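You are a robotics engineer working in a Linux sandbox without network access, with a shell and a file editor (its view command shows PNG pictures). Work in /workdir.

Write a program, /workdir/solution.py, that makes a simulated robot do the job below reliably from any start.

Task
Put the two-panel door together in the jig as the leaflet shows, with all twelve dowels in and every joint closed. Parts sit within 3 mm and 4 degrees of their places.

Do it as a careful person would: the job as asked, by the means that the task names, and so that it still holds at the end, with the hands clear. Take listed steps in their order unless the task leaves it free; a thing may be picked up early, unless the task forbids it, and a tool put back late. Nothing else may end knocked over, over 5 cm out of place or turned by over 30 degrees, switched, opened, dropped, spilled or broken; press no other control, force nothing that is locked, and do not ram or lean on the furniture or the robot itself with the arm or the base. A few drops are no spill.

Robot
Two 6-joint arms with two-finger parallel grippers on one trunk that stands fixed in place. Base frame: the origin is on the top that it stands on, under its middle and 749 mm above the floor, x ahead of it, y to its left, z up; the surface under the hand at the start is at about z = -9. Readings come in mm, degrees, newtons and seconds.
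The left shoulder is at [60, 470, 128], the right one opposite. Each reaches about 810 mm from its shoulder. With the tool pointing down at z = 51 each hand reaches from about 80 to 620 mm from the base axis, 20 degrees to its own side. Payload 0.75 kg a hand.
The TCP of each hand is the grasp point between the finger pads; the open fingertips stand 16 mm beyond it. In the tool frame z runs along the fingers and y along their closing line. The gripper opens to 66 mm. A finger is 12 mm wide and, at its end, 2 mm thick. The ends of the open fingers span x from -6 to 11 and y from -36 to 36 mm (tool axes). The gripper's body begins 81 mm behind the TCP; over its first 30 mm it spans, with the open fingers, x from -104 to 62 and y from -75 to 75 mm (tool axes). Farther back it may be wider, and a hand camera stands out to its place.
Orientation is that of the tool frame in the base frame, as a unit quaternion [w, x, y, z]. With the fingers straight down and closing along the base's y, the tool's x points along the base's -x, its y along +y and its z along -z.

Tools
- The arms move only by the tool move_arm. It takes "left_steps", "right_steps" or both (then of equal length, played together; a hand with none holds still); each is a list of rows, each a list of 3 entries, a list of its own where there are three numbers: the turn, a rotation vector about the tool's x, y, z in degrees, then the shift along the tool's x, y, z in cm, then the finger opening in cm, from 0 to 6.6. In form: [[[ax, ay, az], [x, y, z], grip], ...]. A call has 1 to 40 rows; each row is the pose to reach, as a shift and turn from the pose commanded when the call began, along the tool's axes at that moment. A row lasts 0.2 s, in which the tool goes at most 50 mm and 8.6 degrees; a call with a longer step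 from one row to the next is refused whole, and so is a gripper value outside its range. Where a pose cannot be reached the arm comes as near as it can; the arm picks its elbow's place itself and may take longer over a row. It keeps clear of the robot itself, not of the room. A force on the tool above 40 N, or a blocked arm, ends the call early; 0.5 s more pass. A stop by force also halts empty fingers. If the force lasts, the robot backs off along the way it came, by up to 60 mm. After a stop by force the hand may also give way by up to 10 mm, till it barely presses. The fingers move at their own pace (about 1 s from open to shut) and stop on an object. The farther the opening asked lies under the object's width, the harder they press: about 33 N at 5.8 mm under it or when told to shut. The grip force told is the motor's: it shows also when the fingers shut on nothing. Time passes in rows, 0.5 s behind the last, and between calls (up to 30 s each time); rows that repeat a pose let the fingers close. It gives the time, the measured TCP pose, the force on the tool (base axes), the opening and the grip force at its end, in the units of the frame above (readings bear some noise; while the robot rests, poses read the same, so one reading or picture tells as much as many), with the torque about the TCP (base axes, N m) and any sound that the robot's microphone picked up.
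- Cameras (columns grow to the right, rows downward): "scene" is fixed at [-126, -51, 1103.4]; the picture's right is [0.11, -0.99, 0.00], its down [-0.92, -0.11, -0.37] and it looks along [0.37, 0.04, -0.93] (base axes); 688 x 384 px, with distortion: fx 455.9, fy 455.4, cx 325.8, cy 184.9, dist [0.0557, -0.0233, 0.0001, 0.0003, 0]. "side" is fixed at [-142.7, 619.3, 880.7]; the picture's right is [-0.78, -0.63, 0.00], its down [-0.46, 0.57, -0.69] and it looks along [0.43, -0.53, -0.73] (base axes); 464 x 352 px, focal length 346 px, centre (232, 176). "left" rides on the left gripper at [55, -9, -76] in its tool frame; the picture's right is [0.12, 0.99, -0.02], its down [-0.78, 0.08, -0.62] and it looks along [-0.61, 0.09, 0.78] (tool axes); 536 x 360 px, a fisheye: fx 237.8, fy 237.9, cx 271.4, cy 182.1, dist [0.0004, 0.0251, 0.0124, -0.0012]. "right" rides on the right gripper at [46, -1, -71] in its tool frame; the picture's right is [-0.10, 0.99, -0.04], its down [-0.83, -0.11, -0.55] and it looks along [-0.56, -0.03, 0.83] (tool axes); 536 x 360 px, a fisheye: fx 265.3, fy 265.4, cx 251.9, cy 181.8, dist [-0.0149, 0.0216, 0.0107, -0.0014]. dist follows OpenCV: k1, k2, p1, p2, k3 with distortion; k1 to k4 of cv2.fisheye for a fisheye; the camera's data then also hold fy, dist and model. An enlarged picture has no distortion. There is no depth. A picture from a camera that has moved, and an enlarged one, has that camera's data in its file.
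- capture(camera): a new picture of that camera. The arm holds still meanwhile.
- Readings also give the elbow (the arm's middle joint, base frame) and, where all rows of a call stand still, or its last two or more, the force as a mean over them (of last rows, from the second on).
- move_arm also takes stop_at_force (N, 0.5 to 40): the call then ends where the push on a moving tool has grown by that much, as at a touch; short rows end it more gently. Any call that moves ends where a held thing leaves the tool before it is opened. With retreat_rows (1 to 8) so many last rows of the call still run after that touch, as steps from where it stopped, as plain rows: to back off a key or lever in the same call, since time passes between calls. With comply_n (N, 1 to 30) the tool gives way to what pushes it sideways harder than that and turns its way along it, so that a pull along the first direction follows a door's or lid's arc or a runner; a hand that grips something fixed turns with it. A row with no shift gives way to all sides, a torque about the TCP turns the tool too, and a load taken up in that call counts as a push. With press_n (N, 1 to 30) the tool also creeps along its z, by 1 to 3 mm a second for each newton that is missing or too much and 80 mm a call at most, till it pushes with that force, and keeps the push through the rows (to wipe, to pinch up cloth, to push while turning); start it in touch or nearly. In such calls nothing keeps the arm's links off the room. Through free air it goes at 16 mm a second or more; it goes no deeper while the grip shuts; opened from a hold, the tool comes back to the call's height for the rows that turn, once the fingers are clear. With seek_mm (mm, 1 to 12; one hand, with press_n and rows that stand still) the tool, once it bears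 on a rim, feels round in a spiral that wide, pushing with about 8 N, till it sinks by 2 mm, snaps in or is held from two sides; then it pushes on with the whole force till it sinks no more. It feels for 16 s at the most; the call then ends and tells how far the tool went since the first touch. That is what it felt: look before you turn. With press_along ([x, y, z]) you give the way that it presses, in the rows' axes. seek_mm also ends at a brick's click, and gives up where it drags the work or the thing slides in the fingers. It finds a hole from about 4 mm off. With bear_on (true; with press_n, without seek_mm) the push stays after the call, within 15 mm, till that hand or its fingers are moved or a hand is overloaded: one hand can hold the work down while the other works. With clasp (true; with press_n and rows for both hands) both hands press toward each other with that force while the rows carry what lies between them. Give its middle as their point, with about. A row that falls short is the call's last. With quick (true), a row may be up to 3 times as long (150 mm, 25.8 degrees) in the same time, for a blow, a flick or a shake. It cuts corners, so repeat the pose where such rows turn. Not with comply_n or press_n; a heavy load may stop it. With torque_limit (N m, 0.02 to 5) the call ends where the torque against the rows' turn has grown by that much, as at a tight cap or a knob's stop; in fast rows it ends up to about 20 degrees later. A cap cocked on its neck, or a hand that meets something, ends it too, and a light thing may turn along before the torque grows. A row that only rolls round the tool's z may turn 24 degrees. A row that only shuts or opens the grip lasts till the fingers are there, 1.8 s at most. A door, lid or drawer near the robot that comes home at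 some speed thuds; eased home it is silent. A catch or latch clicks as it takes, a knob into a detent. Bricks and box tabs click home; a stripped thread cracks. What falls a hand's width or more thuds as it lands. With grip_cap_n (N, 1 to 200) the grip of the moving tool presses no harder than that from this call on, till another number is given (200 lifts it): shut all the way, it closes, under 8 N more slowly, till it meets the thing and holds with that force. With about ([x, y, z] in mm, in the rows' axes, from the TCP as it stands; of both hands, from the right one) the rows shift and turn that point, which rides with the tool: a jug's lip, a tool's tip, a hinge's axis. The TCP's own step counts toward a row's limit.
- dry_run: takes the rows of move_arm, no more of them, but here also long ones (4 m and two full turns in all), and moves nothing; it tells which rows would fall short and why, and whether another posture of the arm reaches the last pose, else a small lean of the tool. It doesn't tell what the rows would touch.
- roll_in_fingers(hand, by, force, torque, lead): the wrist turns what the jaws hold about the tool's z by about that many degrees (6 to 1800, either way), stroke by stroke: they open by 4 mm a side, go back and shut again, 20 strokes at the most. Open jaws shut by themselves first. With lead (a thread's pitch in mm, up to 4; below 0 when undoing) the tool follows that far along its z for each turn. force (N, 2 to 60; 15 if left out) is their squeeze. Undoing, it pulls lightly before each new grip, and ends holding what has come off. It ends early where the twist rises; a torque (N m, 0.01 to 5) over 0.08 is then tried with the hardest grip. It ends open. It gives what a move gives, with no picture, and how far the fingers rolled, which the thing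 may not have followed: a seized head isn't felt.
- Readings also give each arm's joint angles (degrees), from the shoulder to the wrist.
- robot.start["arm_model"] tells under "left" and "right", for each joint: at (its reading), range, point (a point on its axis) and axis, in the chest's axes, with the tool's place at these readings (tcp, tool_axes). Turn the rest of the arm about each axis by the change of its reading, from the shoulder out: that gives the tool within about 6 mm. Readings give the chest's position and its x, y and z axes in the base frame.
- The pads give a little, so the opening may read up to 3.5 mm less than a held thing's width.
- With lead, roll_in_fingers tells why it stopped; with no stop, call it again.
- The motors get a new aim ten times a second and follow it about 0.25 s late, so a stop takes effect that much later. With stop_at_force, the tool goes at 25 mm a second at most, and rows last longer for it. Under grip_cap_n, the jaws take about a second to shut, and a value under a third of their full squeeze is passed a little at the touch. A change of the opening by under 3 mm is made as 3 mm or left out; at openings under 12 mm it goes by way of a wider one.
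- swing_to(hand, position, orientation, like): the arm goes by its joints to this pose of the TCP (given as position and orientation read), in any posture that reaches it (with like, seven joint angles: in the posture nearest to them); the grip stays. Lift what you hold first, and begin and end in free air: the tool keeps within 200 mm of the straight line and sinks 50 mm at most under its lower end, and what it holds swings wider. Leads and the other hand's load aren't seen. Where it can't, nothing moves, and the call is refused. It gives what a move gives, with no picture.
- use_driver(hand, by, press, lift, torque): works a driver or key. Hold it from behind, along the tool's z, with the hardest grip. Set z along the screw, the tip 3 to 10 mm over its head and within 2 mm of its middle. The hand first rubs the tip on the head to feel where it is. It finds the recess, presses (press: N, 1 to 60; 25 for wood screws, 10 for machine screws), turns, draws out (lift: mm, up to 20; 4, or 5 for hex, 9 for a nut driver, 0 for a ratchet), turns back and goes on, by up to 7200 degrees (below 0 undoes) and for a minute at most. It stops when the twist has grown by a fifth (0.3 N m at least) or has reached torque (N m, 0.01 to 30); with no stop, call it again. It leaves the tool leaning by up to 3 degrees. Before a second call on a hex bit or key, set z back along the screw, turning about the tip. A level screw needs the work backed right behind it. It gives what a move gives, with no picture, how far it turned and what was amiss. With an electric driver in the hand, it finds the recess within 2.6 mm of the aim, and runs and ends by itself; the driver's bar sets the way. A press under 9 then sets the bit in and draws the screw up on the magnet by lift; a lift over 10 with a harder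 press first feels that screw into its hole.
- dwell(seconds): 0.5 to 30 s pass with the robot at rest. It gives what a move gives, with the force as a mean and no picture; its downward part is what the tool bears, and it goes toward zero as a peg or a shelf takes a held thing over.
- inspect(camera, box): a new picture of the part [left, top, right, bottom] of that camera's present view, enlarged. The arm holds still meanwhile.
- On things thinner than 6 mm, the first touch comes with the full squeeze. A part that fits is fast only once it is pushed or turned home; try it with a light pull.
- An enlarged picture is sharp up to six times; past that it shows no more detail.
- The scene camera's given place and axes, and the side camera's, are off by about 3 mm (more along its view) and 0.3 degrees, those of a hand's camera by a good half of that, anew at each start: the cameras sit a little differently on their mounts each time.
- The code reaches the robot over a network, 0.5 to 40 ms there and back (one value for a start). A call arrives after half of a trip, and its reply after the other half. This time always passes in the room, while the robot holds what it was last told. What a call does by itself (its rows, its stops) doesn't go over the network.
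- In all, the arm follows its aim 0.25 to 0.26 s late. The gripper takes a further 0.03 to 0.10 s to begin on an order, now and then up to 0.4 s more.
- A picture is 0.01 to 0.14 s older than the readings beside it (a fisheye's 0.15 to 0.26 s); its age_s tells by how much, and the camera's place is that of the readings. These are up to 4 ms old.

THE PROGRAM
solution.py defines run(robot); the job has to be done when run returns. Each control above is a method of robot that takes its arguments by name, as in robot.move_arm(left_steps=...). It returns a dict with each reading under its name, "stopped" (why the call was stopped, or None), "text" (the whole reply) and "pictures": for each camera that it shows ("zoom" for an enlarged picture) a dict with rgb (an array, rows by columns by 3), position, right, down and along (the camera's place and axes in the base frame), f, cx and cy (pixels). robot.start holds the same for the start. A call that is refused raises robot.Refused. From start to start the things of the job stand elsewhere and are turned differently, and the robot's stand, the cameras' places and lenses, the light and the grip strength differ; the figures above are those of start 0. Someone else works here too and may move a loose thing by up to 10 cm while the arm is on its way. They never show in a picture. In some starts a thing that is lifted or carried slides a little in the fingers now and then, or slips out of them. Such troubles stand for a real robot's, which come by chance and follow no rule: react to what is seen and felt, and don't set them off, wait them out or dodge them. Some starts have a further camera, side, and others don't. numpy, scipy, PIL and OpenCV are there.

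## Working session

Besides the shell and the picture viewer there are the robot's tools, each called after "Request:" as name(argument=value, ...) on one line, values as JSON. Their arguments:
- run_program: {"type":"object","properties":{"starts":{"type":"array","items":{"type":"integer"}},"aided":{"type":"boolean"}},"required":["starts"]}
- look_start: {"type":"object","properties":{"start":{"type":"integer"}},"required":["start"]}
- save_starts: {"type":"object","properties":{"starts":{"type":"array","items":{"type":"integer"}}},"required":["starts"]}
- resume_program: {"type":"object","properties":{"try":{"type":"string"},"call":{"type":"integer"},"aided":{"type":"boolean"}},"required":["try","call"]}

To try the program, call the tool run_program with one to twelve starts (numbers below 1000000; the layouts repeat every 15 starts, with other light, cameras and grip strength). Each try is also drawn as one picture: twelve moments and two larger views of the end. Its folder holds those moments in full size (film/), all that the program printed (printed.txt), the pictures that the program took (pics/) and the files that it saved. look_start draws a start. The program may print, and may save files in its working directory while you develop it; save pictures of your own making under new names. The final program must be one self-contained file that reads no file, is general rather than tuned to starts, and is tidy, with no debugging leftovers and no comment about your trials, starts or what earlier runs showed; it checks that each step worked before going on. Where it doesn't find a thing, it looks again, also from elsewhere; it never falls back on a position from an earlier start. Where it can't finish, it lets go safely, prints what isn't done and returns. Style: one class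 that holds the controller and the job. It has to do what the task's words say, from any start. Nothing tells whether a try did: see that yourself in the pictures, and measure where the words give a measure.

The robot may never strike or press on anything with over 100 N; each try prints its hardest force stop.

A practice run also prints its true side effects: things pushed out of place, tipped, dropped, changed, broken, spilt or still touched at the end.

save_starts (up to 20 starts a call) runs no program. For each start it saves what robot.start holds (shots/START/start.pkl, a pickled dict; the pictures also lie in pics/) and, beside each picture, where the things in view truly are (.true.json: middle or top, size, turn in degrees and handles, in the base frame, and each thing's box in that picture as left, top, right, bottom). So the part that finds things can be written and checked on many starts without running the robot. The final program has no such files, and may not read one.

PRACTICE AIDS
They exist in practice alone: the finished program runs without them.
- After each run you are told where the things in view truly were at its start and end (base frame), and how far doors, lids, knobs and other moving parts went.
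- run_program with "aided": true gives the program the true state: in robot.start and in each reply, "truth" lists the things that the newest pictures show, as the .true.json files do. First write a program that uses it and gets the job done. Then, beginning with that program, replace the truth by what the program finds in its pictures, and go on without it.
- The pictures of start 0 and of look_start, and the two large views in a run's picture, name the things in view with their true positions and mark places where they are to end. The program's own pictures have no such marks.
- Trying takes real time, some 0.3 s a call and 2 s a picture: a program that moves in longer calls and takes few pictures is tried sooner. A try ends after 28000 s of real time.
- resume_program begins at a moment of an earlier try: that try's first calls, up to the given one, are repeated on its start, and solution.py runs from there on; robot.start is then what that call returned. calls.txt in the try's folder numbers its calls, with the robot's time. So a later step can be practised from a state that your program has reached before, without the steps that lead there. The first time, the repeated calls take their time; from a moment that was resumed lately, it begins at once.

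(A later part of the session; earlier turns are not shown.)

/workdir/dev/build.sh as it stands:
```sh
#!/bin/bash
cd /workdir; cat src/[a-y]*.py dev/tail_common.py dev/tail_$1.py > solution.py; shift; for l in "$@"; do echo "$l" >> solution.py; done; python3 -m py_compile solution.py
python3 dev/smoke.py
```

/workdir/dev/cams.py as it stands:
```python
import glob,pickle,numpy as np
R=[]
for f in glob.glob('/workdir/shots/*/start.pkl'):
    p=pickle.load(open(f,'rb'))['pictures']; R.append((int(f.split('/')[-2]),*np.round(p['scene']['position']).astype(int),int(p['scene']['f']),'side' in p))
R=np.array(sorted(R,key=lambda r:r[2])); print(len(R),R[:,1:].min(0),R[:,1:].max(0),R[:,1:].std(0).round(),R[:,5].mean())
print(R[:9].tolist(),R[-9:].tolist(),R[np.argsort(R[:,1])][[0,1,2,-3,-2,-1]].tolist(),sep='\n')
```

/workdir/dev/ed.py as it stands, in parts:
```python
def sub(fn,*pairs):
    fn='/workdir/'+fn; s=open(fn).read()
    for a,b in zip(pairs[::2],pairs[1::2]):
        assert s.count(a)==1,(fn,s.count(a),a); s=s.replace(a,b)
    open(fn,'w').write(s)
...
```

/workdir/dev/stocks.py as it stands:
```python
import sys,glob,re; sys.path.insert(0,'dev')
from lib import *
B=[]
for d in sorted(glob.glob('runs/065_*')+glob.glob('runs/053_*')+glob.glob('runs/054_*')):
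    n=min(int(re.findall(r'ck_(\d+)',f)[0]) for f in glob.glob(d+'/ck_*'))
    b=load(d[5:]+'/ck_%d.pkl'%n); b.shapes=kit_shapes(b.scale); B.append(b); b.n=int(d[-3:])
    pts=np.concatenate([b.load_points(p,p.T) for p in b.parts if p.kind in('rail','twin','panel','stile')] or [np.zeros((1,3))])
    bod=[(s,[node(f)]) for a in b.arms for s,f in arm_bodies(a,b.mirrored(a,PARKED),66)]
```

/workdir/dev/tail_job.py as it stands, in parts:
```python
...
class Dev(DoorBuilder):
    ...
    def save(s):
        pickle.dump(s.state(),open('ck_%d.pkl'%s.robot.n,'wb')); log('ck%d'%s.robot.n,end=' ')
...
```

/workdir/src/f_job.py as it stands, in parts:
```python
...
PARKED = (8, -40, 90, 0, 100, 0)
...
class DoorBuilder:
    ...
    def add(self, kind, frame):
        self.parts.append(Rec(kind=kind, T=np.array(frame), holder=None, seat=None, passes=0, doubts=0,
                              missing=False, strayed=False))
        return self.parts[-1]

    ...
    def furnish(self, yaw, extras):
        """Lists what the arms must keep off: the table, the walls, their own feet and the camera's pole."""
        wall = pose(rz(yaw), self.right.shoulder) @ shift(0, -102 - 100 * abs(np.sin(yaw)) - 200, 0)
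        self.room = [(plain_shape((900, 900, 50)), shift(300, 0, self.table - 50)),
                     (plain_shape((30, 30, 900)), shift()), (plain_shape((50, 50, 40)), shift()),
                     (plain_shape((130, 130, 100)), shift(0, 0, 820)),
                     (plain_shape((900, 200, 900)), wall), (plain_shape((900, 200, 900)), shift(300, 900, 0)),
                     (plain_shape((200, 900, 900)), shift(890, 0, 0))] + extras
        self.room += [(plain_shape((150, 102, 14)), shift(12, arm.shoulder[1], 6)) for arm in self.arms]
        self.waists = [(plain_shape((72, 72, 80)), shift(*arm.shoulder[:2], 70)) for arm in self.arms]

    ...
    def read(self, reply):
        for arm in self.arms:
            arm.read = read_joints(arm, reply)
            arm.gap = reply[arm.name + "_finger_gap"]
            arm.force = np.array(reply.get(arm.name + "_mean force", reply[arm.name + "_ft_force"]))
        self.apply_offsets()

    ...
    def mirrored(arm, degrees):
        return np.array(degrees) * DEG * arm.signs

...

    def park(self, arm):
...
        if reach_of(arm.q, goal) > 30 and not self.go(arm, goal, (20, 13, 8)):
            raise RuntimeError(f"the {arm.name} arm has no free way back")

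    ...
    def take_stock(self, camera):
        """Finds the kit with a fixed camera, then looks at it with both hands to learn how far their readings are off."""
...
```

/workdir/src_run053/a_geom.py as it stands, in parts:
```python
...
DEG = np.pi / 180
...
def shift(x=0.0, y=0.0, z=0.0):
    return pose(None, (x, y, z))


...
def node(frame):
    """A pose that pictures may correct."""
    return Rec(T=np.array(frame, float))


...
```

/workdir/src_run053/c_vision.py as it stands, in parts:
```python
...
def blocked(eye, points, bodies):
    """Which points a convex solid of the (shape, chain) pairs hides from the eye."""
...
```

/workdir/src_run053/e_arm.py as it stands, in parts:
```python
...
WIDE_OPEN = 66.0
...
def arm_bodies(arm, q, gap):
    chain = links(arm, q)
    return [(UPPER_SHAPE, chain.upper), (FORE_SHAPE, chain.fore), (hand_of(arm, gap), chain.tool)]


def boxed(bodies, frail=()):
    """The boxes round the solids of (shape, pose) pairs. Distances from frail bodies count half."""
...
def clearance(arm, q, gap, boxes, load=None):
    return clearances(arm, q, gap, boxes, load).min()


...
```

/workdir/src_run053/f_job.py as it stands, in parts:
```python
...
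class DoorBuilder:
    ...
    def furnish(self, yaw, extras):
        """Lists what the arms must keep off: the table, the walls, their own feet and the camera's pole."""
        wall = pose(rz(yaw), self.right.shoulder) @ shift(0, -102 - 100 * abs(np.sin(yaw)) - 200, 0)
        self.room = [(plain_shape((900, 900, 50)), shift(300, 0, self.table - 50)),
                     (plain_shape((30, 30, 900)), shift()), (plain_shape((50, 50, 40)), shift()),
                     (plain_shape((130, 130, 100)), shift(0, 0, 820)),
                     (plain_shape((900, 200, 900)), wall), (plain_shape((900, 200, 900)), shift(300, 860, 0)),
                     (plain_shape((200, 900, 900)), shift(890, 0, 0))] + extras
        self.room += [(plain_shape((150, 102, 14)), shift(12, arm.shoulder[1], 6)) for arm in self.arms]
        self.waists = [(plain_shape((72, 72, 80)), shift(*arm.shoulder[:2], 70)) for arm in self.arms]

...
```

```bash
cd /workdir
python3 - <<'EOF'
import sys; sys.path.insert(0,'dev')
from ed import *
sub('src/f_job.py','''    def park(self, arm):
        goal = self.mirrored(arm, PARKED)
''','''    def rest_for(self, arm):
        """The parked posture, swung outward or rolled if it then hides less of the table from the fixed camera."""
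        table, options = np.array(list(itertools.product(range(150, 481, 30), range(-480, 511, 30), [10]))), []
        for swing, roll in itertools.product(range(0, 49, 12), (0, 90, -90)):
            q = self.mirrored(arm, np.add(PARKED, (-swing, 0, 0, 0, 0, roll)))
            bodies = [(shape, [node(frame)]) for shape, frame in arm_bodies(arm, q, WIDE_OPEN)]
            if swing == roll == 0 or clearance(arm, q, WIDE_OPEN, boxed(self.room)) > 25:
                options.append((blocked(self.overhead["position"], table, bodies).sum() + (swing + abs(roll)) / 30, q))
        return min(options, key=lambda option: option[0])[1]

    def park(self, arm):
        goal = self.rest_for(arm)
''','shift(300, 860, 0)','shift(300, 900, 0)')
EOF
grep -A6 "^def lens_of" src/*.py | cut -d- -f2-; cat > /tmp/t2.py <<'EOF'
exec(open('dev/stocks.py').read())
import time
for b in B:
    b.furnish(np.arctan2(-b.jig.T[0, 0], b.jig.T[1, 0]), [b.leaflet]); t=time.time()
    print(b.n,[(b.rest_for(a)/DEG*a.signs)[[0,5]].round().astype(int).tolist() for a in b.arms],end=' ')
print(time.time()-t)
EOF
python3 /tmp/t2.py
cat > /tmp/x.py <<'EOF'
def READY(b):
    for cam in ('scene','side'):
        try: b.take_stock(cam)
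        except RuntimeError as e: print(cam,e)
        b.save()
AFTER=lambda b:0
EOF
dev/build.sh job UNTIL=0 "$(cat /tmp/x.py)"
```

```text
src/e_arm.py:def lens_of(start, name):
    picture = start["pictures"][name]
    return {**picture, "rgb": None, "name": name, "size": np.array(picture["rgb"].shape[1::-1])}


def forget_errors(arm):
    """Takes an arm's joint readings, its footing and its camera's mount at face value."""
141 [[8, 0], [8, 0]] 142 [[8, 0], [8, 0]] 143 [[8, 0], [8, 0]] 146 [[8, 0], [8, 0]] 149 [[8, 0], [8, 0]] 150 [[-4, 0], [8, 0]] 151 [[8, 0], [8, 0]] 153 [[-16, 0], [8, 0]] 154 [[8, 0], [8, 0]] 160 [[8, 0], [8, 0]] 161 [[-4, 0], [8, 0]] 162 [[8, 0], [8, 0]] 163 [[8, 0], [-4, 0]] 164 [[8, 0], [8, 0]] 165 [[8, 0], [8, 0]] 166 [[-4, 0], [8, 0]] 167 [[8, 0], [8, 0]] 168 [[8, 0], [8, 0]] 169 [[-40, 0], [8, 0]] 170 [[8, 0], [8, 0]] 171 [[8, 0], [8, 0]] 172 [[-16, 0], [8, 0]] 173 [[8, 0], [8, 0]] 174 [[8, 0], [8, 0]] 175 [[-40, 0], [8, 0]] 0.022787809371948242
smoke ok inspect
```

```bash
cd /workdir; grep -c "rest_for" solution.py; tail -8 solution.py; ls runs | tail -2
```

```text
2
    print('done %d real %.0f cpu %.0f'%(sum(bool(s.done and s.part) for s in b.steps),time.time()-t0,time.process_time()))
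UNTIL=0
def READY(b):
    for cam in ('scene','side'):
        try: b.take_stock(cam)
        except RuntimeError as e: print(cam,e)
        b.save()
AFTER=lambda b:0
065_start174
065_start175
```

Request:
run_program(starts=[175,220,229,230,202,211,235])

```text
start 175: the program ran to its end; ended at 301 s after 97 calls; force stops 0; side effects: none; picture: runs/068_start175/film.png
truly, at the start (base frame, mm): door stile middle [365.0, 50.0, 5.0], turned -82.0 degrees; door stile middle [155.0, 22.0, 4.0], turned -82.0 degrees; single-grooved rail middle [267.0, 327.0, 10.0], turned -84.0 degrees; twin-grooved rail middle [253.0, 473.0, 10.0], turned -77.0 degrees; single-grooved rail middle [252.0, 407.0, 10.0], turned -84.0 degrees; door panel middle [378.0, -286.0, 89.0], turned -85.0 degrees; door panel middle [442.0, -280.0, 89.0], turned -85.0 degrees; fluted dowel middle [236.0, -229.0, 17.0], turned -85.0 degrees; fluted dowel middle [238.0, -257.0, 17.0], turned -85.0 degrees; fluted dowel middle [241.0, -284.0, 17.0], turned -85.0 degrees; fluted dowel middle [244.0, -312.0, 17.0], turned -85.0 degrees; fluted dowel middle [246.0, -340.0, 17.0], turned -85.0 degrees; fluted dowel middle [249.0, -367.0, 17.0], turned -85.0 degrees; fluted dowel middle [267.0, -226.0, 17.0], turned -85.0 degrees; fluted dowel middle [270.0, -254.0, 17.0], turned -85.0 degrees; fluted dowel middle [272.0, -281.0, 17.0], turned -85.0 degrees
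truly, at the end (base frame, mm): door stile middle [365.0, 50.0, 5.0], turned -82.0 degrees; door stile middle [155.0, 22.0, 4.0], turned -82.0 degrees; single-grooved rail middle [267.0, 327.0, 10.0], turned -84.0 degrees; twin-grooved rail middle [253.0, 473.0, 10.0], turned -77.0 degrees; single-grooved rail middle [252.0, 407.0, 10.0], turned -84.0 degrees; door panel middle [378.0, -286.0, 89.0], turned -85.0 degrees; door panel middle [442.0, -280.0, 89.0], turned -85.0 degrees; fluted dowel middle [236.0, -229.0, 17.0], turned -85.0 degrees; fluted dowel middle [238.0, -257.0, 17.0], turned -85.0 degrees; fluted dowel middle [241.0, -284.0, 17.0], turned -85.0 degrees; fluted dowel middle [244.0, -312.0, 17.0], turned -85.0 degrees; fluted dowel middle [246.0, -340.0, 17.0], turned -85.0 degrees; fluted dowel middle [249.0, -367.0, 17.0], turned -85.0 degrees; fluted dowel middle [267.0, -226.0, 17.0], turned -85.0 degrees; fluted dowel middle [270.0, -254.0, 17.0], turned -85.0 degrees; fluted dowel middle [272.0, -281.0, 17.0], turned -85.0 degrees
done 0 real 218 cpu 30

start 220: the program ran to its end; ended at 284 s after 96 calls; force stops 0; side effects: none; picture: runs/068_start220/film.png
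truly, at the start (base frame, mm): door stile middle [365.0, 50.0, 5.0], turned -82.0 degrees; door stile middle [155.0, 22.0, 4.0], turned -82.0 degrees; single-grooved rail middle [267.0, 327.0, 10.0], turned -84.0 degrees; twin-grooved rail middle [253.0, 473.0, 10.0], turned -77.0 degrees; single-grooved rail middle [252.0, 407.0, 10.0], turned -84.0 degrees; door panel middle [378.0, -286.0, 89.0], turned -85.0 degrees; door panel middle [442.0, -280.0, 89.0], turned -85.0 degrees; fluted dowel middle [236.0, -229.0, 17.0], turned -85.0 degrees; fluted dowel middle [238.0, -257.0, 17.0], turned -85.0 degrees; fluted dowel middle [249.0, -367.0, 17.0], turned -85.0 degrees; fluted dowel middle [267.0, -226.0, 17.0], turned -85.0 degrees; fluted dowel middle [270.0, -254.0, 17.0], turned -85.0 degrees; fluted dowel middle [272.0, -281.0, 17.0], turned -85.0 degrees; fluted dowel middle [275.0, -309.0, 17.0], turned -85.0 degrees; door leaflet middle [496.0, 469.0, 119.0], turned -92.0 degrees
truly, at the end (base frame, mm): door stile middle [365.0, 50.0, 5.0], turned -82.0 degrees; door stile middle [155.0, 22.0, 4.0], turned -82.0 degrees; single-grooved rail middle [267.0, 327.0, 10.0], turned -84.0 degrees; twin-grooved rail middle [253.0, 473.0, 10.0], turned -77.0 degrees; single-grooved rail middle [252.0, 407.0, 10.0], turned -84.0 degrees; door panel middle [378.0, -286.0, 89.0], turned -85.0 degrees; door panel middle [442.0, -280.0, 89.0], turned -85.0 degrees; fluted dowel middle [236.0, -229.0, 17.0], turned -85.0 degrees; fluted dowel middle [238.0, -257.0, 17.0], turned -85.0 degrees; fluted dowel middle [241.0, -284.0, 17.0], turned -85.0 degrees; fluted dowel middle [244.0, -312.0, 17.0], turned -85.0 degrees; fluted dowel middle [246.0, -339.0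, 17.0], turned -85.0 degrees; fluted dowel middle [249.0, -367.0, 17.0], turned -85.0 degrees; fluted dowel middle [267.0, -226.0, 17.0], turned -85.0 degrees; fluted dowel middle [270.0, -254.0, 17.0], turned -85.0 degrees; fluted dowel middle [272.0, -281.0, 17.0], turned -85.0 degrees
done 0 real 212 cpu 31

start 229: the program ran to its end; ended at 322 s after 100 calls; force stops 0; side effects: none; picture: runs/068_start229/film.png
truly, at the start (base frame, mm): door stile middle [407.0, 44.0, 6.0], turned -105.0 degrees; door stile middle [174.0, -4.0, 7.0], turned -94.0 degrees; single-grooved rail middle [295.0, 379.0, 12.0], turned 83.0 degrees; twin-grooved rail middle [308.0, 313.0, 12.0], turned 84.0 degrees; single-grooved rail middle [317.0, 442.0, 12.0], turned -101.0 degrees; door panel middle [331.0, -323.0, 94.0], turned -93.0 degrees; door panel middle [393.0, -326.0, 94.0], turned -93.0 degrees; fluted dowel middle [200.0, -243.0, 20.0], turned -93.0 degrees; fluted dowel middle [199.0, -272.0, 20.0], turned -93.0 degrees; fluted dowel middle [194.0, -358.0, 20.0], turned -93.0 degrees; fluted dowel middle [192.0, -387.0, 20.0], turned -93.0 degrees; fluted dowel middle [233.0, -245.0, 20.0], turned -93.0 degrees; fluted dowel middle [231.0, -274.0, 20.0], turned -93.0 degrees; fluted dowel middle [230.0, -302.0, 20.0], turned -93.0 degrees; door leaflet middle [641.0, 352.0, 126.0], turned -97.0 degrees
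truly, at the end (base frame, mm): door stile middle [407.0, 44.0, 6.0], turned -105.0 degrees; door stile middle [174.0, -4.0, 7.0], turned -94.0 degrees; single-grooved rail middle [295.0, 379.0, 12.0], turned 83.0 degrees; twin-grooved rail middle [308.0, 313.0, 12.0], turned 84.0 degrees; single-grooved rail middle [317.0, 442.0, 12.0], turned -101.0 degrees; door panel middle [331.0, -323.0, 94.0], turned -93.0 degrees; door panel middle [393.0, -326.0, 94.0], turned -93.0 degrees; fluted dowel middle [200.0, -243.0, 20.0], turned -93.0 degrees; fluted dowel middle [199.0, -272.0, 20.0], turned -93.0 degrees; fluted dowel middle [197.0, -301.0, 20.0], turned -93.0 degrees; fluted dowel middle [195.0, -330.0, 20.0], turned -93.0 degrees; fluted dowel middle [194.0, -358.0, 20.0], turned -93.0 degrees; fluted dowel middle [192.0, -387.0, 20.0], turned -93.0 degrees; fluted dowel middle [233.0, -245.0, 20.0], turned -93.0 degrees; fluted dowel middle [231.0, -274.0, 20.0], turned -93.0 degrees; fluted dowel middle [230.0, -302.0, 20.0], turned -93.0 degrees
done 0 real 234 cpu 32

start 230: the program ran to its end; ended at 314 s after 97 calls; force stops 0; side effects: none; picture: runs/068_start230/film.png
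truly, at the start (base frame, mm): door stile middle [386.0, -18.0, 5.0], turned -86.0 degrees; door stile middle [132.0, 24.0, 2.0], turned -99.0 degrees; single-grooved rail middle [319.0, 291.0, 10.0], turned -93.0 degrees; twin-grooved rail middle [321.0, 355.0, 10.0], turned -88.0 degrees; single-grooved rail middle [330.0, 441.0, 10.0], turned -105.0 degrees; door panel middle [321.0, -341.0, 91.0], turned -95.0 degrees; door panel middle [387.0, -346.0, 91.0], turned -95.0 degrees; fluted dowel middle [192.0, -259.0, 17.0], turned -95.0 degrees; fluted dowel middle [190.0, -287.0, 17.0], turned -95.0 degrees; fluted dowel middle [187.0, -316.0, 17.0], turned -95.0 degrees; fluted dowel middle [185.0, -344.0, 17.0], turned -95.0 degrees; fluted dowel middle [183.0, -372.0, 17.0], turned -95.0 degrees; fluted dowel middle [180.0, -401.0, 17.0], turned -95.0 degrees; fluted dowel middle [224.0, -262.0, 17.0], turned -95.0 degrees; fluted dowel middle [222.0, -290.0, 17.0], turned -95.0 degrees; fluted dowel middle [219.0, -318.0, 17.0], turned -95.0 degrees
truly, at the end (base frame, mm): door stile middle [386.0, -18.0, 5.0], turned -86.0 degrees; door stile middle [132.0, 24.0, 2.0], turned -99.0 degrees; single-grooved rail middle [319.0, 291.0, 10.0], turned -93.0 degrees; twin-grooved rail middle [321.0, 355.0, 10.0], turned -88.0 degrees; single-grooved rail middle [330.0, 441.0, 10.0], turned -105.0 degrees; door panel middle [321.0, -341.0, 91.0], turned -95.0 degrees; door panel middle [387.0, -346.0, 91.0], turned -95.0 degrees; fluted dowel middle [192.0, -259.0, 17.0], turned -95.0 degrees; fluted dowel middle [190.0, -287.0, 17.0], turned -95.0 degrees; fluted dowel middle [187.0, -316.0, 17.0], turned -95.0 degrees; fluted dowel middle [185.0, -344.0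, 17.0], turned -95.0 degrees; fluted dowel middle [183.0, -372.0, 17.0], turned -95.0 degrees; fluted dowel middle [224.0, -262.0, 17.0], turned -95.0 degrees; fluted dowel middle [222.0, -290.0, 17.0], turned -95.0 degrees; fluted dowel middle [219.0, -318.0, 17.0], turned -95.0 degrees; fluted dowel middle [217.0, -347.0, 17.0], turned -95.0 degrees
side the jig is not seen clearly
done 0 real 222 cpu 31

start 202: the program ran to its end; ended at 333 s after 101 calls; force stops 0; side effects: none; picture: runs/068_start202/film.png
truly, at the start (base frame, mm): door stile middle [423.0, -42.0, 7.0], turned -78.0 degrees; door stile middle [233.0, 10.0, 8.0], turned -89.0 degrees; single-grooved rail middle [324.0, 247.0, 13.0], turned -87.0 degrees; twin-grooved rail middle [325.0, 312.0, 13.0], turned -93.0 degrees; single-grooved rail middle [331.0, 396.0, 13.0], turned -103.0 degrees; door panel middle [352.0, -393.0, 93.0], turned -94.0 degrees; door panel middle [412.0, -397.0, 93.0], turned -94.0 degrees; fluted dowel middle [221.0, -314.0, 20.0], turned -94.0 degrees; fluted dowel middle [219.0, -342.0, 20.0], turned -94.0 degrees; fluted dowel middle [218.0, -370.0, 20.0], turned -94.0 degrees; fluted dowel middle [216.0, -398.0, 20.0], turned -94.0 degrees; fluted dowel middle [214.0, -426.0, 20.0], turned -94.0 degrees; fluted dowel middle [212.0, -454.0, 20.0], turned -94.0 degrees; fluted dowel middle [253.0, -316.0, 20.0], turned -94.0 degrees; fluted dowel middle [251.0, -344.0, 20.0], turned -94.0 degrees; fluted dowel middle [249.0, -372.0, 20.0], turned -94.0 degrees
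truly, at the end (base frame, mm): door stile middle [423.0, -42.0, 7.0], turned -78.0 degrees; door stile middle [233.0, 10.0, 8.0], turned -89.0 degrees; single-grooved rail middle [324.0, 247.0, 13.0], turned -87.0 degrees; twin-grooved rail middle [325.0, 312.0, 13.0], turned -93.0 degrees; single-grooved rail middle [331.0, 396.0, 13.0], turned -103.0 degrees; door panel middle [352.0, -393.0, 93.0], turned -94.0 degrees; door panel middle [412.0, -397.0, 93.0], turned -94.0 degrees; fluted dowel middle [221.0, -314.0, 20.0], turned -94.0 degrees; fluted dowel middle [219.0, -342.0, 20.0], turned -94.0 degrees; fluted dowel middle [218.0, -370.0, 20.0], turned -94.0 degrees; fluted dowel middle [216.0, -398.0, 20.0], turned -94.0 degrees; fluted dowel middle [214.0, -426.0, 20.0], turned -94.0 degrees; fluted dowel middle [212.0, -454.0, 20.0], turned -94.0 degrees; fluted dowel middle [253.0, -316.0, 20.0], turned -94.0 degrees; fluted dowel middle [251.0, -344.0, 20.0], turned -94.0 degrees; fluted dowel middle [249.0, -372.0, 20.0], turned -94.0 degrees
done 0 real 236 cpu 33

start 211: the program ran to its end; ended at 307 s after 97 calls; force stops 0; side effects: none; picture: runs/068_start211/film.png
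truly, at the start (base frame, mm): door stile middle [377.0, 22.0, 8.0], turned -98.0 degrees; door stile middle [199.0, 49.0, 8.0], turned -95.0 degrees; single-grooved rail middle [321.0, 267.0, 13.0], turned -103.0 degrees; twin-grooved rail middle [316.0, 354.0, 13.0], turned -92.0 degrees; single-grooved rail middle [334.0, 436.0, 13.0], turned -111.0 degrees; door panel middle [331.0, -344.0, 93.0], turned -95.0 degrees; door panel middle [396.0, -349.0, 93.0], turned -95.0 degrees; fluted dowel middle [201.0, -262.0, 21.0], turned -95.0 degrees; fluted dowel middle [199.0, -290.0, 21.0], turned -95.0 degrees; fluted dowel middle [197.0, -318.0, 21.0], turned -95.0 degrees; fluted dowel middle [194.0, -346.0, 21.0], turned -95.0 degrees; fluted dowel middle [192.0, -374.0, 21.0], turned -95.0 degrees; fluted dowel middle [190.0, -402.0, 21.0], turned -95.0 degrees; fluted dowel middle [233.0, -265.0, 21.0], turned -95.0 degrees; fluted dowel middle [231.0, -293.0, 21.0], turned -95.0 degrees; fluted dowel middle [228.0, -321.0, 21.0], turned -95.0 degrees
truly, at the end (base frame, mm): door stile middle [377.0, 22.0, 8.0], turned -98.0 degrees; door stile middle [199.0, 49.0, 8.0], turned -95.0 degrees; single-grooved rail middle [321.0, 267.0, 13.0], turned -103.0 degrees; twin-grooved rail middle [316.0, 354.0, 13.0], turned -92.0 degrees; single-grooved rail middle [334.0, 436.0, 13.0], turned -111.0 degrees; door panel middle [331.0, -344.0, 93.0], turned -95.0 degrees; door panel middle [396.0, -349.0, 93.0], turned -95.0 degrees; fluted dowel middle [201.0, -262.0, 21.0], turned -95.0 degrees; fluted dowel middle [199.0, -290.0, 21.0], turned -95.0 degrees; fluted dowel middle [197.0, -318.0, 21.0], turned -95.0 degrees; fluted dowel middle [194.0, -346.0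, 21.0], turned -95.0 degrees; fluted dowel middle [192.0, -374.0, 21.0], turned -95.0 degrees; fluted dowel middle [190.0, -402.0, 21.0], turned -95.0 degrees; fluted dowel middle [233.0, -265.0, 21.0], turned -95.0 degrees; fluted dowel middle [231.0, -293.0, 21.0], turned -95.0 degrees; fluted dowel middle [228.0, -321.0, 21.0], turned -95.0 degrees
done 0 real 228 cpu 32

start 235: the program ran to its end; ended at 286 s after 95 calls; force stops 0; side effects: none; picture: runs/068_start235/film.png
truly, at the start (base frame, mm): door stile middle [365.0, 50.0, 5.0], turned -82.0 degrees; door stile middle [155.0, 22.0, 4.0], turned -82.0 degrees; single-grooved rail middle [267.0, 327.0, 10.0], turned -84.0 degrees; twin-grooved rail middle [253.0, 473.0, 10.0], turned -77.0 degrees; single-grooved rail middle [252.0, 407.0, 10.0], turned -84.0 degrees; door panel middle [378.0, -286.0, 89.0], turned -85.0 degrees; door panel middle [442.0, -280.0, 89.0], turned -85.0 degrees; fluted dowel middle [236.0, -229.0, 17.0], turned -85.0 degrees; fluted dowel middle [238.0, -257.0, 17.0], turned -85.0 degrees; fluted dowel middle [241.0, -284.0, 17.0], turned -85.0 degrees; fluted dowel middle [244.0, -312.0, 17.0], turned -85.0 degrees; fluted dowel middle [246.0, -339.0, 17.0], turned -85.0 degrees; fluted dowel middle [249.0, -367.0, 17.0], turned -85.0 degrees; fluted dowel middle [267.0, -226.0, 17.0], turned -85.0 degrees; fluted dowel middle [270.0, -254.0, 17.0], turned -85.0 degrees; fluted dowel middle [275.0, -309.0, 17.0], turned -85.0 degrees
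truly, at the end (base frame, mm): door stile middle [365.0, 50.0, 5.0], turned -82.0 degrees; door stile middle [155.0, 22.0, 4.0], turned -82.0 degrees; single-grooved rail middle [267.0, 327.0, 10.0], turned -84.0 degrees; twin-grooved rail middle [253.0, 473.0, 10.0], turned -77.0 degrees; single-grooved rail middle [252.0, 407.0, 10.0], turned -84.0 degrees; door panel middle [378.0, -286.0, 89.0], turned -85.0 degrees; door panel middle [442.0, -280.0, 89.0], turned -85.0 degrees; fluted dowel middle [236.0, -229.0, 17.0], turned -85.0 degrees; fluted dowel middle [238.0, -257.0, 17.0], turned -85.0 degrees; fluted dowel middle [241.0, -284.0, 17.0], turned -85.0 degrees; fluted dowel middle [244.0, -312.0, 17.0], turned -85.0 degrees; fluted dowel middle [246.0, -339.0, 17.0], turned -85.0 degrees; fluted dowel middle [249.0, -367.0, 17.0], turned -85.0 degrees; fluted dowel middle [267.0, -226.0, 17.0], turned -85.0 degrees; fluted dowel middle [270.0, -254.0, 17.0], turned -85.0 degrees; fluted dowel middle [272.0, -281.0, 17.0], turned -85.0 degrees
done 0 real 215 cpu 30
```

```bash
cd /workdir && ls && wc -l src/*.py && cat src/i_build.py
```

```text
__pycache__
cases
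dev
mont.py
pics
runs
shots
solution.py
src
src_run034
src_run042
src_run053
start0
tools_show.py
   122 src/a_geom.py
   164 src/b_shapes.py
   256 src/c_vision.py
   154 src/d_survey.py
   242 src/e_arm.py
    69 src/e_grasps.py
   496 src/f_job.py
   149 src/g_plan.py
   516 src/h_work.py
   369 src/i_build.py
  2537 total

    # ------------------------------------------------------------ finding missing parts

    def bird_view(self, points):
        """An overview whose small errors a fit may take up like those of a hand's picture."""
        return changed(self.overview(points), chain=[node(self.scene.T), node(np.eye(4))])

    def find_lean(self, view, seat):
        """Looks whether a placed part has been knocked askew. If so, its step has to be taken up again."""
        foot, starts = self.foot_of(seat), [other.sway.T for other in [seat] + self.mates(seat) if other.kind != "dowel"]
        trials = [(max(agreement([view], seat.part, 8) + 0.2, 0.65), seat.sway.T, seat.done)]
        for seat.sway.T, spans in [(starts[0], (14, 2))] + [(start, (2,)) for start in starts]:
            for span in spans:
                search([view], seat.sway, twist_grid(spread(0, [span, span, 0]), 1, span / 40 * DEG) @ foot.T, 3)
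            fit([view], [(seat.sway, foot * spread([1.5 if seat.kind == "panel" else 0.5, 0.5, 1], 2))], (5, 3, 2))
            trials.append((agreement([view], seat.part, 8), seat.sway.T, False))
        _, seat.sway.T, seat.done = max(trials, key=lambda trial: trial[0])
        self.note("lean", view, seat, trials)

    def roll_call(self):
        """Checks the large parts with the scene camera. Gives those that it doesn't show where they should be."""
        parts = [seat.part for seat in self.steps if seat.part] + self.loose(*HALVES)
        parts = [part for part in parts if part.kind != "dowel" and not part.missing and not part.holder]
        views = [self.bird_view(self.corners([part], 45)) for part in parts]
        for part, view in zip(parts, views):
            tilt = [(self.door, spread(0.3, [4, 0.05, 0.1]), self.upright)] if part is self.steps[0].part else []
            fit([view], [(view.chain[0], spread(1.2, 0.01))], (3, 2), [self.jig, part])
            if tilt and agreement([view], part, 8) < 0.6:
                search([view], self.door, twist_grid(spread(0, [8, 0, 0]), 1, 0.25 * DEG), 2, [part])
                fit([view], tilt + [(view.chain[0], spread(1.2, 0.01))], (3, 2), [self.jig, part])
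            if part.seat and part.seat.number and agreement([view], part, 8) < 0.6:
                self.find_lean(view, part.seat)
        self.note("roll", views, parts)
        return [part for part, view in zip(parts, views) if agreement([view], part, 8) < 0.5]

    def lookouts(self, spot, radius):
        """Pictures of the table, outward from a spot; a hand looks where the scene camera can't."""
        unseen = np.array(list(itertools.product(range(-20, 641, 20), range(-560, 561, 20), [self.table + 32])))
        unseen = unseen[distances(unseen, self.obstacles(self.left, skip=self.missing(), alone=True)).min(axis=0) > 8]
        unseen, above = unseen[np.argsort(np.linalg.norm((unseen - spot)[:, :2], axis=1))], None
        while len(unseen):
            close = unseen[np.linalg.norm(unseen - unseen[0], axis=1) < radius]
            hidden = above and blocked(self.scene.T[:3, 3], close, above.things + above.screens).mean() > 0.5
            views = self.glances(close, [], self.jig.T[:3, 0], 1) if hidden else []
            if not views:
                self.stand_clear()
                above = self.bird_view(self.around(close.mean(axis=0), [radius, radius, 0]))
            view = views[0] if views else above
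            yield view
            unseen = unseen[~seen(view, unseen) & (np.linalg.norm(unseen - unseen[0], axis=1) > 30)]

    def glances(self, points, before, lengthwise, count):
        """Up to so many pictures of points from above, with whichever hands can take them."""
        near, views = self.left if points.mean(axis=0)[1] > 0 else self.right, []
        zone = [(make_shape([block(points.min(axis=0) - 1, points.max(axis=0) + 1)]), np.eye(4))]
        for arm in (near, self.other(near), near):
            if len(views) < count:
                views += self.watch(arm, points, [view for view in before + views if view.arm], lengthwise, 40, zone)
        return views

    def palest(self, views, part, frames, tried=()):
        """From these poses of a missing part, breeds the one that looks most like it, away from the spots tried."""
        half, table = HALVES[part.kind] * self.scale, self.area(-50, 650, -570, 570)
        leaflet, room = (plain_shape(self.leaflet[0].half + 25), [node(self.leaflet[1])]), boxed(self.room[1:] + self.waists)
        for view in views:
            view.known = self.staged(view).things + view.screens + [leaflet]
            view.pale = np.log(view.image[..., :2] + 12).mean(axis=2) if part.kind == "dowel" else paleness(view, table)

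        def score(batch):
            marks = np.mean([(rod_contrast if part.kind == "dowel" else box_cover)(view, half, batch) for view in views], axis=0)
            marks *= (distances(batch[:, :3, 3], room).min(axis=0) > 5) & (batch[:, 0, 3] > -30)
            for spot in tried:
                marks *= np.linalg.norm((batch[:, :3, 3] - spot)[:, :2], axis=1) > 15
            lowest = batch[:, 2, 3] - np.abs(batch[:, 2, :3]) @ half - self.table + 1
            return marks - np.maximum(-lowest / 20, lowest / 1000)

        return breed(score, frames, half, self.rng)

    def leads(self, part):
        """Poses at which a missing part may be: where it was or came from, then where pictures show its like.

        Each comes with the likeness that a close look has to show.
        """
        last, half, tried = part.T, HALVES[part.kind] * self.scale, []
        places = [self.door.T @ seat.T for seat in self.steps if seat.kind == part.kind and not seat.part] + [part.home]
        for place in places:
            if np.hypot(*(last - place)[:2, 3]) < max(half.max() / 3, 8) and -5 < (last - place)[2, 3] < 2 * half.max() + 30:
                yield place, -np.inf
        for view in itertools.islice(self.lookouts(last[:3, 3], 120 + half.max()), 12):
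            count = int(4e6 / half.max())
            middles = strewn(view, self.table + half[1] + self.rng.choice([0, 0, 0, 8, 18, 28], count), self.rng)
            lying = poses_of(np.c_[middles, self.rng.uniform(0, np.pi, (count, 1)) * EZ]) @ pose(rx(np.pi / 2))
            likeness, frame = self.palest([view], part, lying, tried)
            if likeness > LIKELY:
                tried.append(frame[:3, 3])
                yield frame, 0.8 * LIKELY

    def seek(self, part):
        """Looks for a missing part, on the table or in a seat. A lead has to bear two rounds of close looks."""
        half, last = HALVES[part.kind] * self.scale, part.T
        doubt = np.r_[np.full(3, 8 + half.max() / 8), 0.3 + 2 * (half == half.max())]
        nearby = twist_grid(spread(doubt[0] + 8, [4 * (part.kind == "panel"), 0, 0]), 2, 4 * DEG)
        for lead, least in self.leads(part):
            views, part.T = [], lead
            for final in (False, True):
                points, start = self.corners([part], min(100 - final * half.max(), 25)), part.T
                views += [self.bird_view(points)] + self.glances(points, views, start[:3, half.argmax()], 2)
                twists = self.rng.normal(size=(10000, 6)) * self.rng.uniform(size=(10000, 6)) * doubt
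                likeness, frame = self.palest(views, part, start @ poses_of(twists))
                part.missing = False
                search([self.staged(view) for view in views], part, nearby, 4, [part])
                guesses, part.T = [part.T, frame, frame @ HALF_TURNS[2]], start
                found = self.settle(views, part, spread(3, 4), twist_grid(spread(2, 0), 1, 1), (), guesses) and likeness > least
                if found and final:
                    self.restock(views, part)
                    return
                part.T, part.missing = part.T if found else frame, True
                if not found and likeness < LIKELY:
                    break
            part.T = last

    def restock(self, views, part):
        """Tells which way round a part that was found lies, and whether it stands in a seat."""
        if part.kind in ("stile", "rail"):
            self.face_groove(views, part)
        if part.kind == "dowel":
            part.T = part.T @ pose(rz(np.arctan2(part.T[2, 1], part.T[2, 0])))
        frame, part.passes, part.strayed = part.T, 0, True
        for seat, twin in itertools.product(self.steps, SYMMETRIES[part.kind]):
            if seat.kind == part.kind and not seat.part and self.is_started(changed(part, T=frame @ twin), seat):
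                part.T = frame @ twin
                return self.install(part, seat)

    def missing(self):
        return [part for part in self.parts if part.missing]

    # ------------------------------------------------------------ getting at fallen parts

    def hover(self, arm, gap, tool, part):
        """Brings a hand just over a pose. Gives the shift of the part that its last look shows."""
        before = part.T
        self.set_grip(arm, gap)
        self.travel(arm, self.joints(arm, shift(z=30) @ tool))
        self.last_look(arm, part)
        self.approach(arm, shift(*(part.T - before)[:2, 3], 8) @ tool, 6)
        return shift(*(part.T - before)[:2, 3])

    def sweep(self, arm, tools, push):
        """Sets the fingertips down at the first pose and takes them through the others while they press down."""
        self.check_near(arm, tools[0])
        path = [arm.q] + [self.joints(arm, shift(z=-1) @ tool) for tool in tools]
        rows = [q for ends in zip(path, path[1:]) for q in np.linspace(*ends, int(reach_of(*ends) / 7) + 2)[1:]]
        forces = np.outer(np.clip(np.arange(len(rows) + 3) / 2 - 1, 0, 1), -push * EZ)
        stopped = self.play(arm, self.aims(arm, rows + rows[-1:] * 3, forces))
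        self.note("stir", arm, (arm.tool.T - tools[-1])[:3, 3], push)
        if stopped:
            raise RuntimeError(f"the {arm.name} arm was stopped: {stopped}")

    def scooping(self, part, grasp, dip):
        """How to slide a finger, as a ramp, under an edge of a lying panel and to tip it up about the far edge.

        Where the edge lies on the table, the finger starts steep, so that its tip gets under the chamfer.
        """
        tool, reach = part.T @ grasp.T, abs(PANEL @ grasp.T[:3, 2]) * self.scale
        inward, pad = tool[:3, 2], apply(tool, PAD)
        near, far = (pad + inward * ((part.T[:3, 3] - pad) @ inward + side * reach) for side in (-1, 1))
        way, dip = unit(inward * [1, 1, 0]), min(dip, near[2] - self.table - 0.8)
        tip, flat = FINGERTIP + EZ - np.sign(tool[2, 1]) * SCOOP_GAP / 2 * EY, bool(dip < 8)

        def tilt(slope):
            return turn(np.cross(EZ, way) * (slope * DEG + np.arcsin(inward[2])))

        rolling = [(72, -8)] + [(slope, 5) for slope in range(72, 35, -4)] + [(36, 14)]
        stages = rolling if flat else [(40, -8), (40, dip + 12)]
        tools = [pose(tilt(slope) @ tool[:3, :3], near + ahead * way - dip * EZ) @ shift(*-tip) for slope, ahead in stages]
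        return Rec(grasp=grasp, tools=tools, end=pose(tilt(40 - 14 * flat), far) @ shift(*-far) @ tool, flat=flat,
                   hinge=far - 8 * inward + 2 * EZ, cost=grasp.cost - (dip + grasp.rise + near[2]) / 15)

    def scoop_for(self, part):
        """The best way to scoop up a lying panel, or None. The other hand pins a far edge that lies on the table."""
        grasps = [changed(grasp, T=twin @ grasp.T) for grasp in self.grasps(self.left, "panel") for twin in HALF_TURNS
                  if np.abs(grasp.T[:3, 2]).max() > 0.99 and grasp.rise < 70]
        boxes, options = self.obstacles(self.left, skip=[part], alone=True), []
        for arm, grasp, dip in itertools.product(self.arms, grasps, (30, 20, 13)):
            move = self.scooping(part, grasp, dip)
            stages = [shift(z=max(self.table + 30 - tool[2, 3], 3)) @ tool for tool in move.tools]
            effort = max(self.cheapest(arm, [stage], SCOOP_GAP, 30, boxes, -2)[0] for stage in stages + [move.end])
            options += [changed(move, arm=arm, cost=move.cost + effort)] * bool(effort < np.inf)
        for move in sorted(options, key=lambda option: option.cost)[:12]:
            zone = [(plain_shape((95, 95, 300)), pose(levelled(part.T)[:3, :3], move.tools[0][:3, 3]))]
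            pin = self.tamping_pose([self.other(move.arm)], move.hinge, part, zone)
            move.pins = [pin] * bool(pin.cost < np.inf and move.hinge[2] < self.table + 12)
            if move.pins or not move.flat:
                return move
        return None

    def scoop(self, part, move):
        arm, nudged = move.arm, self.hover(move.arm, SCOOP_GAP, move.tools[0], part)
        for pin in move.pins:
            self.sweep(pin.arm, [self.hover(pin.arm, 0.0, nudged @ pin.tool, part) @ nudged @ pin.tool], 10)
        self.sweep(arm, nudged @ move.tools, 0)
        if np.linalg.norm((arm.tool.T - nudged @ move.tools[-1])[:3, 3]) > 9:
            raise RuntimeError("the finger does not get under the panel")
        self.note("snap", arm)
        self.glide(arm, nudged @ move.end, 5)
        self.note("snap", arm)
        for pin in move.pins:
            self.glide(pin.arm, shift(*unit(pin.tool[:3, 3] - move.tools[0][:3, 3]) * 20 + 30 * EZ) @ pin.tool)
        self.mislay(part)
        part.T = nudged @ move.end @ inv(move.grasp.T)
        self.park(self.other(arm))
        self.close_on(arm, part, move.grasp)
        part.missing = False
        self.glide(arm, shift(z=STANDOFF) @ arm.tool.T, 8)
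        self.settle_in_hand([self.own_view(arm, part)], part)

    def drag(self, part):
        """Sets shut fingertips on a fallen part and draws it toward the open table that both hands reach."""
        half, boxes = np.diag(HALVES[part.kind] * self.scale), self.obstacles(self.left, skip=[part], alone=True)
        top = max(np.r_[half, -half], key=lambda face: part.T[2, :3] @ unit(face))
        spots = [apply(part.T, top + 0.85 * end) for end in np.r_[[0 * EZ], half, -half] if not end @ top]

        def cramp(way):
            along, across, _ = apply(inv(self.jig.T), part.T[:3, 3] + way)
            crowded = distances(self.load_points(part, part.T) + way, boxes)[1:].min(axis=0) < 10
            return np.hypot(along / 2, abs(across) - 180) + 300 * crowded.mean() + self.rng.uniform(0, 20)

        ways = sorted((rz(k * np.pi / 8) @ EX * length for k in range(16) for length in (30, 60)), key=cramp)
        for way, spot in itertools.product(ways[:4], spots):
            press = self.tamping_pose(self.arms, spot, part)
            if press.cost + self.cheapest(press.arm, [shift(*way) @ press.tool], 0, 25, boxes)[0] < np.inf:
                self.note("drag", spot, way)
                tool = self.hover(press.arm, 0.0, press.tool, part) @ press.tool
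                self.mislay(part)
                self.sweep(press.arm, [tool, shift(*way / 2) @ tool, shift(*way) @ tool], 4)
                part.T = shift(*way) @ part.T
                return self.glide(press.arm, shift(z=STANDOFF) @ press.arm.tool.T)
        raise RuntimeError(f"no hand can get at the {part.kind}")

    def work_free(self, part):
        """Deals with a loose part that no grasp gets to its seat from where it lies."""
        move = part.kind == "panel" and self.scoop_for(part)
        self.note("scoop", move)
        if move:
            self.scoop(part, move)
        elif part.kind == "stile" and (self.holds(part) and self.setbacks < 2 or not part.strayed):
            self.set_aside(part)
        else:
            self.drag(part)

    # ------------------------------------------------------------ setbacks, and the job as a whole

    def back_off(self, arm):
        """Takes an arm out of a tight spot, back or up as gives more room."""
        boxes, load, start = self.obstacles(arm), self.load_of(arm), arm.tool.T

        def room(way):
            path = [joints_for(arm, shift(*way * share) @ start, 7 * DEG) for share in (0.25, 0.5, 1)]
            return sum(-99 if q is None else clearance(arm, q, arm.gap, boxes, load) for q in path)

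        if clearance(arm, arm.q, arm.gap, boxes, load) < 12:
            self.glide(arm, shift(*max([30 * EZ, -STANDOFF * start[:3, 2], 0 * EZ], key=room)) @ start, 5)

    def put_back(self, part):
        """Sets a held part down where it came from."""
        place = Rec(kind=part.kind, T=inv(self.door.T) @ part.home, depth=STANDOFF - HOVER)
        plan = self.plan(part, place)
        while plan and plan.take and part.passes < 6:
            self.hand_over(part, plan.take, plan.frame)
            plan = self.plan(part, place)
        arm = part.holder
        cost, twin = self.set_down(arm, self.grasp_of(part), place, self.obstacles(arm, alone=True))
        if cost == np.inf:
            raise RuntimeError(f"the {part.kind} cannot be put back")
        goal = part.home @ twin @ inv(part.T)
        self.travel(arm, self.joints(arm, shift(z=STANDOFF) @ goal))
        self.approach(arm, shift(z=28) @ goal, 5)
        self.drive(arm, goal, 3)
        self.let_go(arm)

    def free_hands(self, seat):
        """After a setback, opens the hands that hold nothing or a part that is in its seat, and backs them off."""
        for arm in sorted(self.arms, key=lambda arm: bool(arm.held)):
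            if not arm.held:
                self.set_grip(arm, arm.grip or opened(arm.gap))
            elif arm.held.seat or (arm.held.kind == seat.kind and self.is_started(arm.held, seat)):
                self.let_go(arm, seat)
            self.back_off(arm)

    def stand_clear(self):
        for part in [arm.held for arm in self.arms if arm.held]:
            self.put_back(part)
        for arm in self.arms:
            self.park(arm)

    def review(self):
        """Looks the work over with the hands out of the way."""
        self.stand_clear()
        for part in self.roll_call():
            self.mislay(part)

    def regroup(self, seat):
        """After a setback, finds out how things stand."""
        self.free_hands(seat)
        self.roll_call()
        if self.missing():
            self.review()
        for part in sorted(self.missing(), key=lambda part: part.T[2, 3] + 500 * (part.kind == "dowel")):
            self.seek(part)
        if self.missing():
            raise RuntimeError(f"the {self.missing()[0].kind} cannot be found")

    def assemble(self):
        """Fills the seats in the leaflet's order; goes back to one whose part has come out. Ends with the hands clear."""
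        upset = None
        while upset or not all(seat.done for seat in self.steps):
            seat = upset or next(seat for seat in self.steps if not seat.done)
            seat.moves += 1
            self.note("move", seat)
            if seat.moves > 30 or self.setbacks > 10:
                raise RuntimeError(f"the {seat.kind} does not get home")
            try:
                if upset or self.missing():
                    self.regroup(seat)
                else:
                    self.advance(seat)
                if all(other.done for other in self.steps):
                    self.review()
                upset, self.setbacks = None, 0 if seat.done else self.setbacks
            except self.troubles as trouble:
                print(f"Setback: {trouble}.")
                self.note("setback")
                upset, self.setbacks = seat, self.setbacks + 1

    def get_ready(self):
        """Takes stock; if that fails, it looks again from other postures and, where there is one, with the side camera."""
        for self.setbacks, camera in enumerate(("scene", "side", "scene")):
            try:
                self.take_stock(camera if camera in self.robot.start["pictures"] else "scene")
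                self.setbacks = 0
                return
            except self.troubles as trouble:
                print(f"Setback: {trouble}.")
        raise RuntimeError("the kit cannot be made out")

    def give_up(self):
        """Sets down what the hands hold, takes them clear and tells what is left to do."""
        left = [seat for seat in self.steps if not seat.done]
        for _ in range(3 * bool(left)):
            try:
                self.free_hands(left[0])
                self.stand_clear()
                break
            except self.troubles as trouble:
                print(f"Setback: {trouble}.")
        print("Not done:", ", ".join(f"{seat.kind} (step {seat.number + 1})" for seat in left) or "the door")

    def build(self):
        try:
            self.get_ready()
            self.assemble()
        except self.troubles as trouble:
            print(f"Giving up: {trouble}.")
            return self.give_up()
        print("The door is together.")


def run(robot):
    DoorBuilder(robot).build()
```

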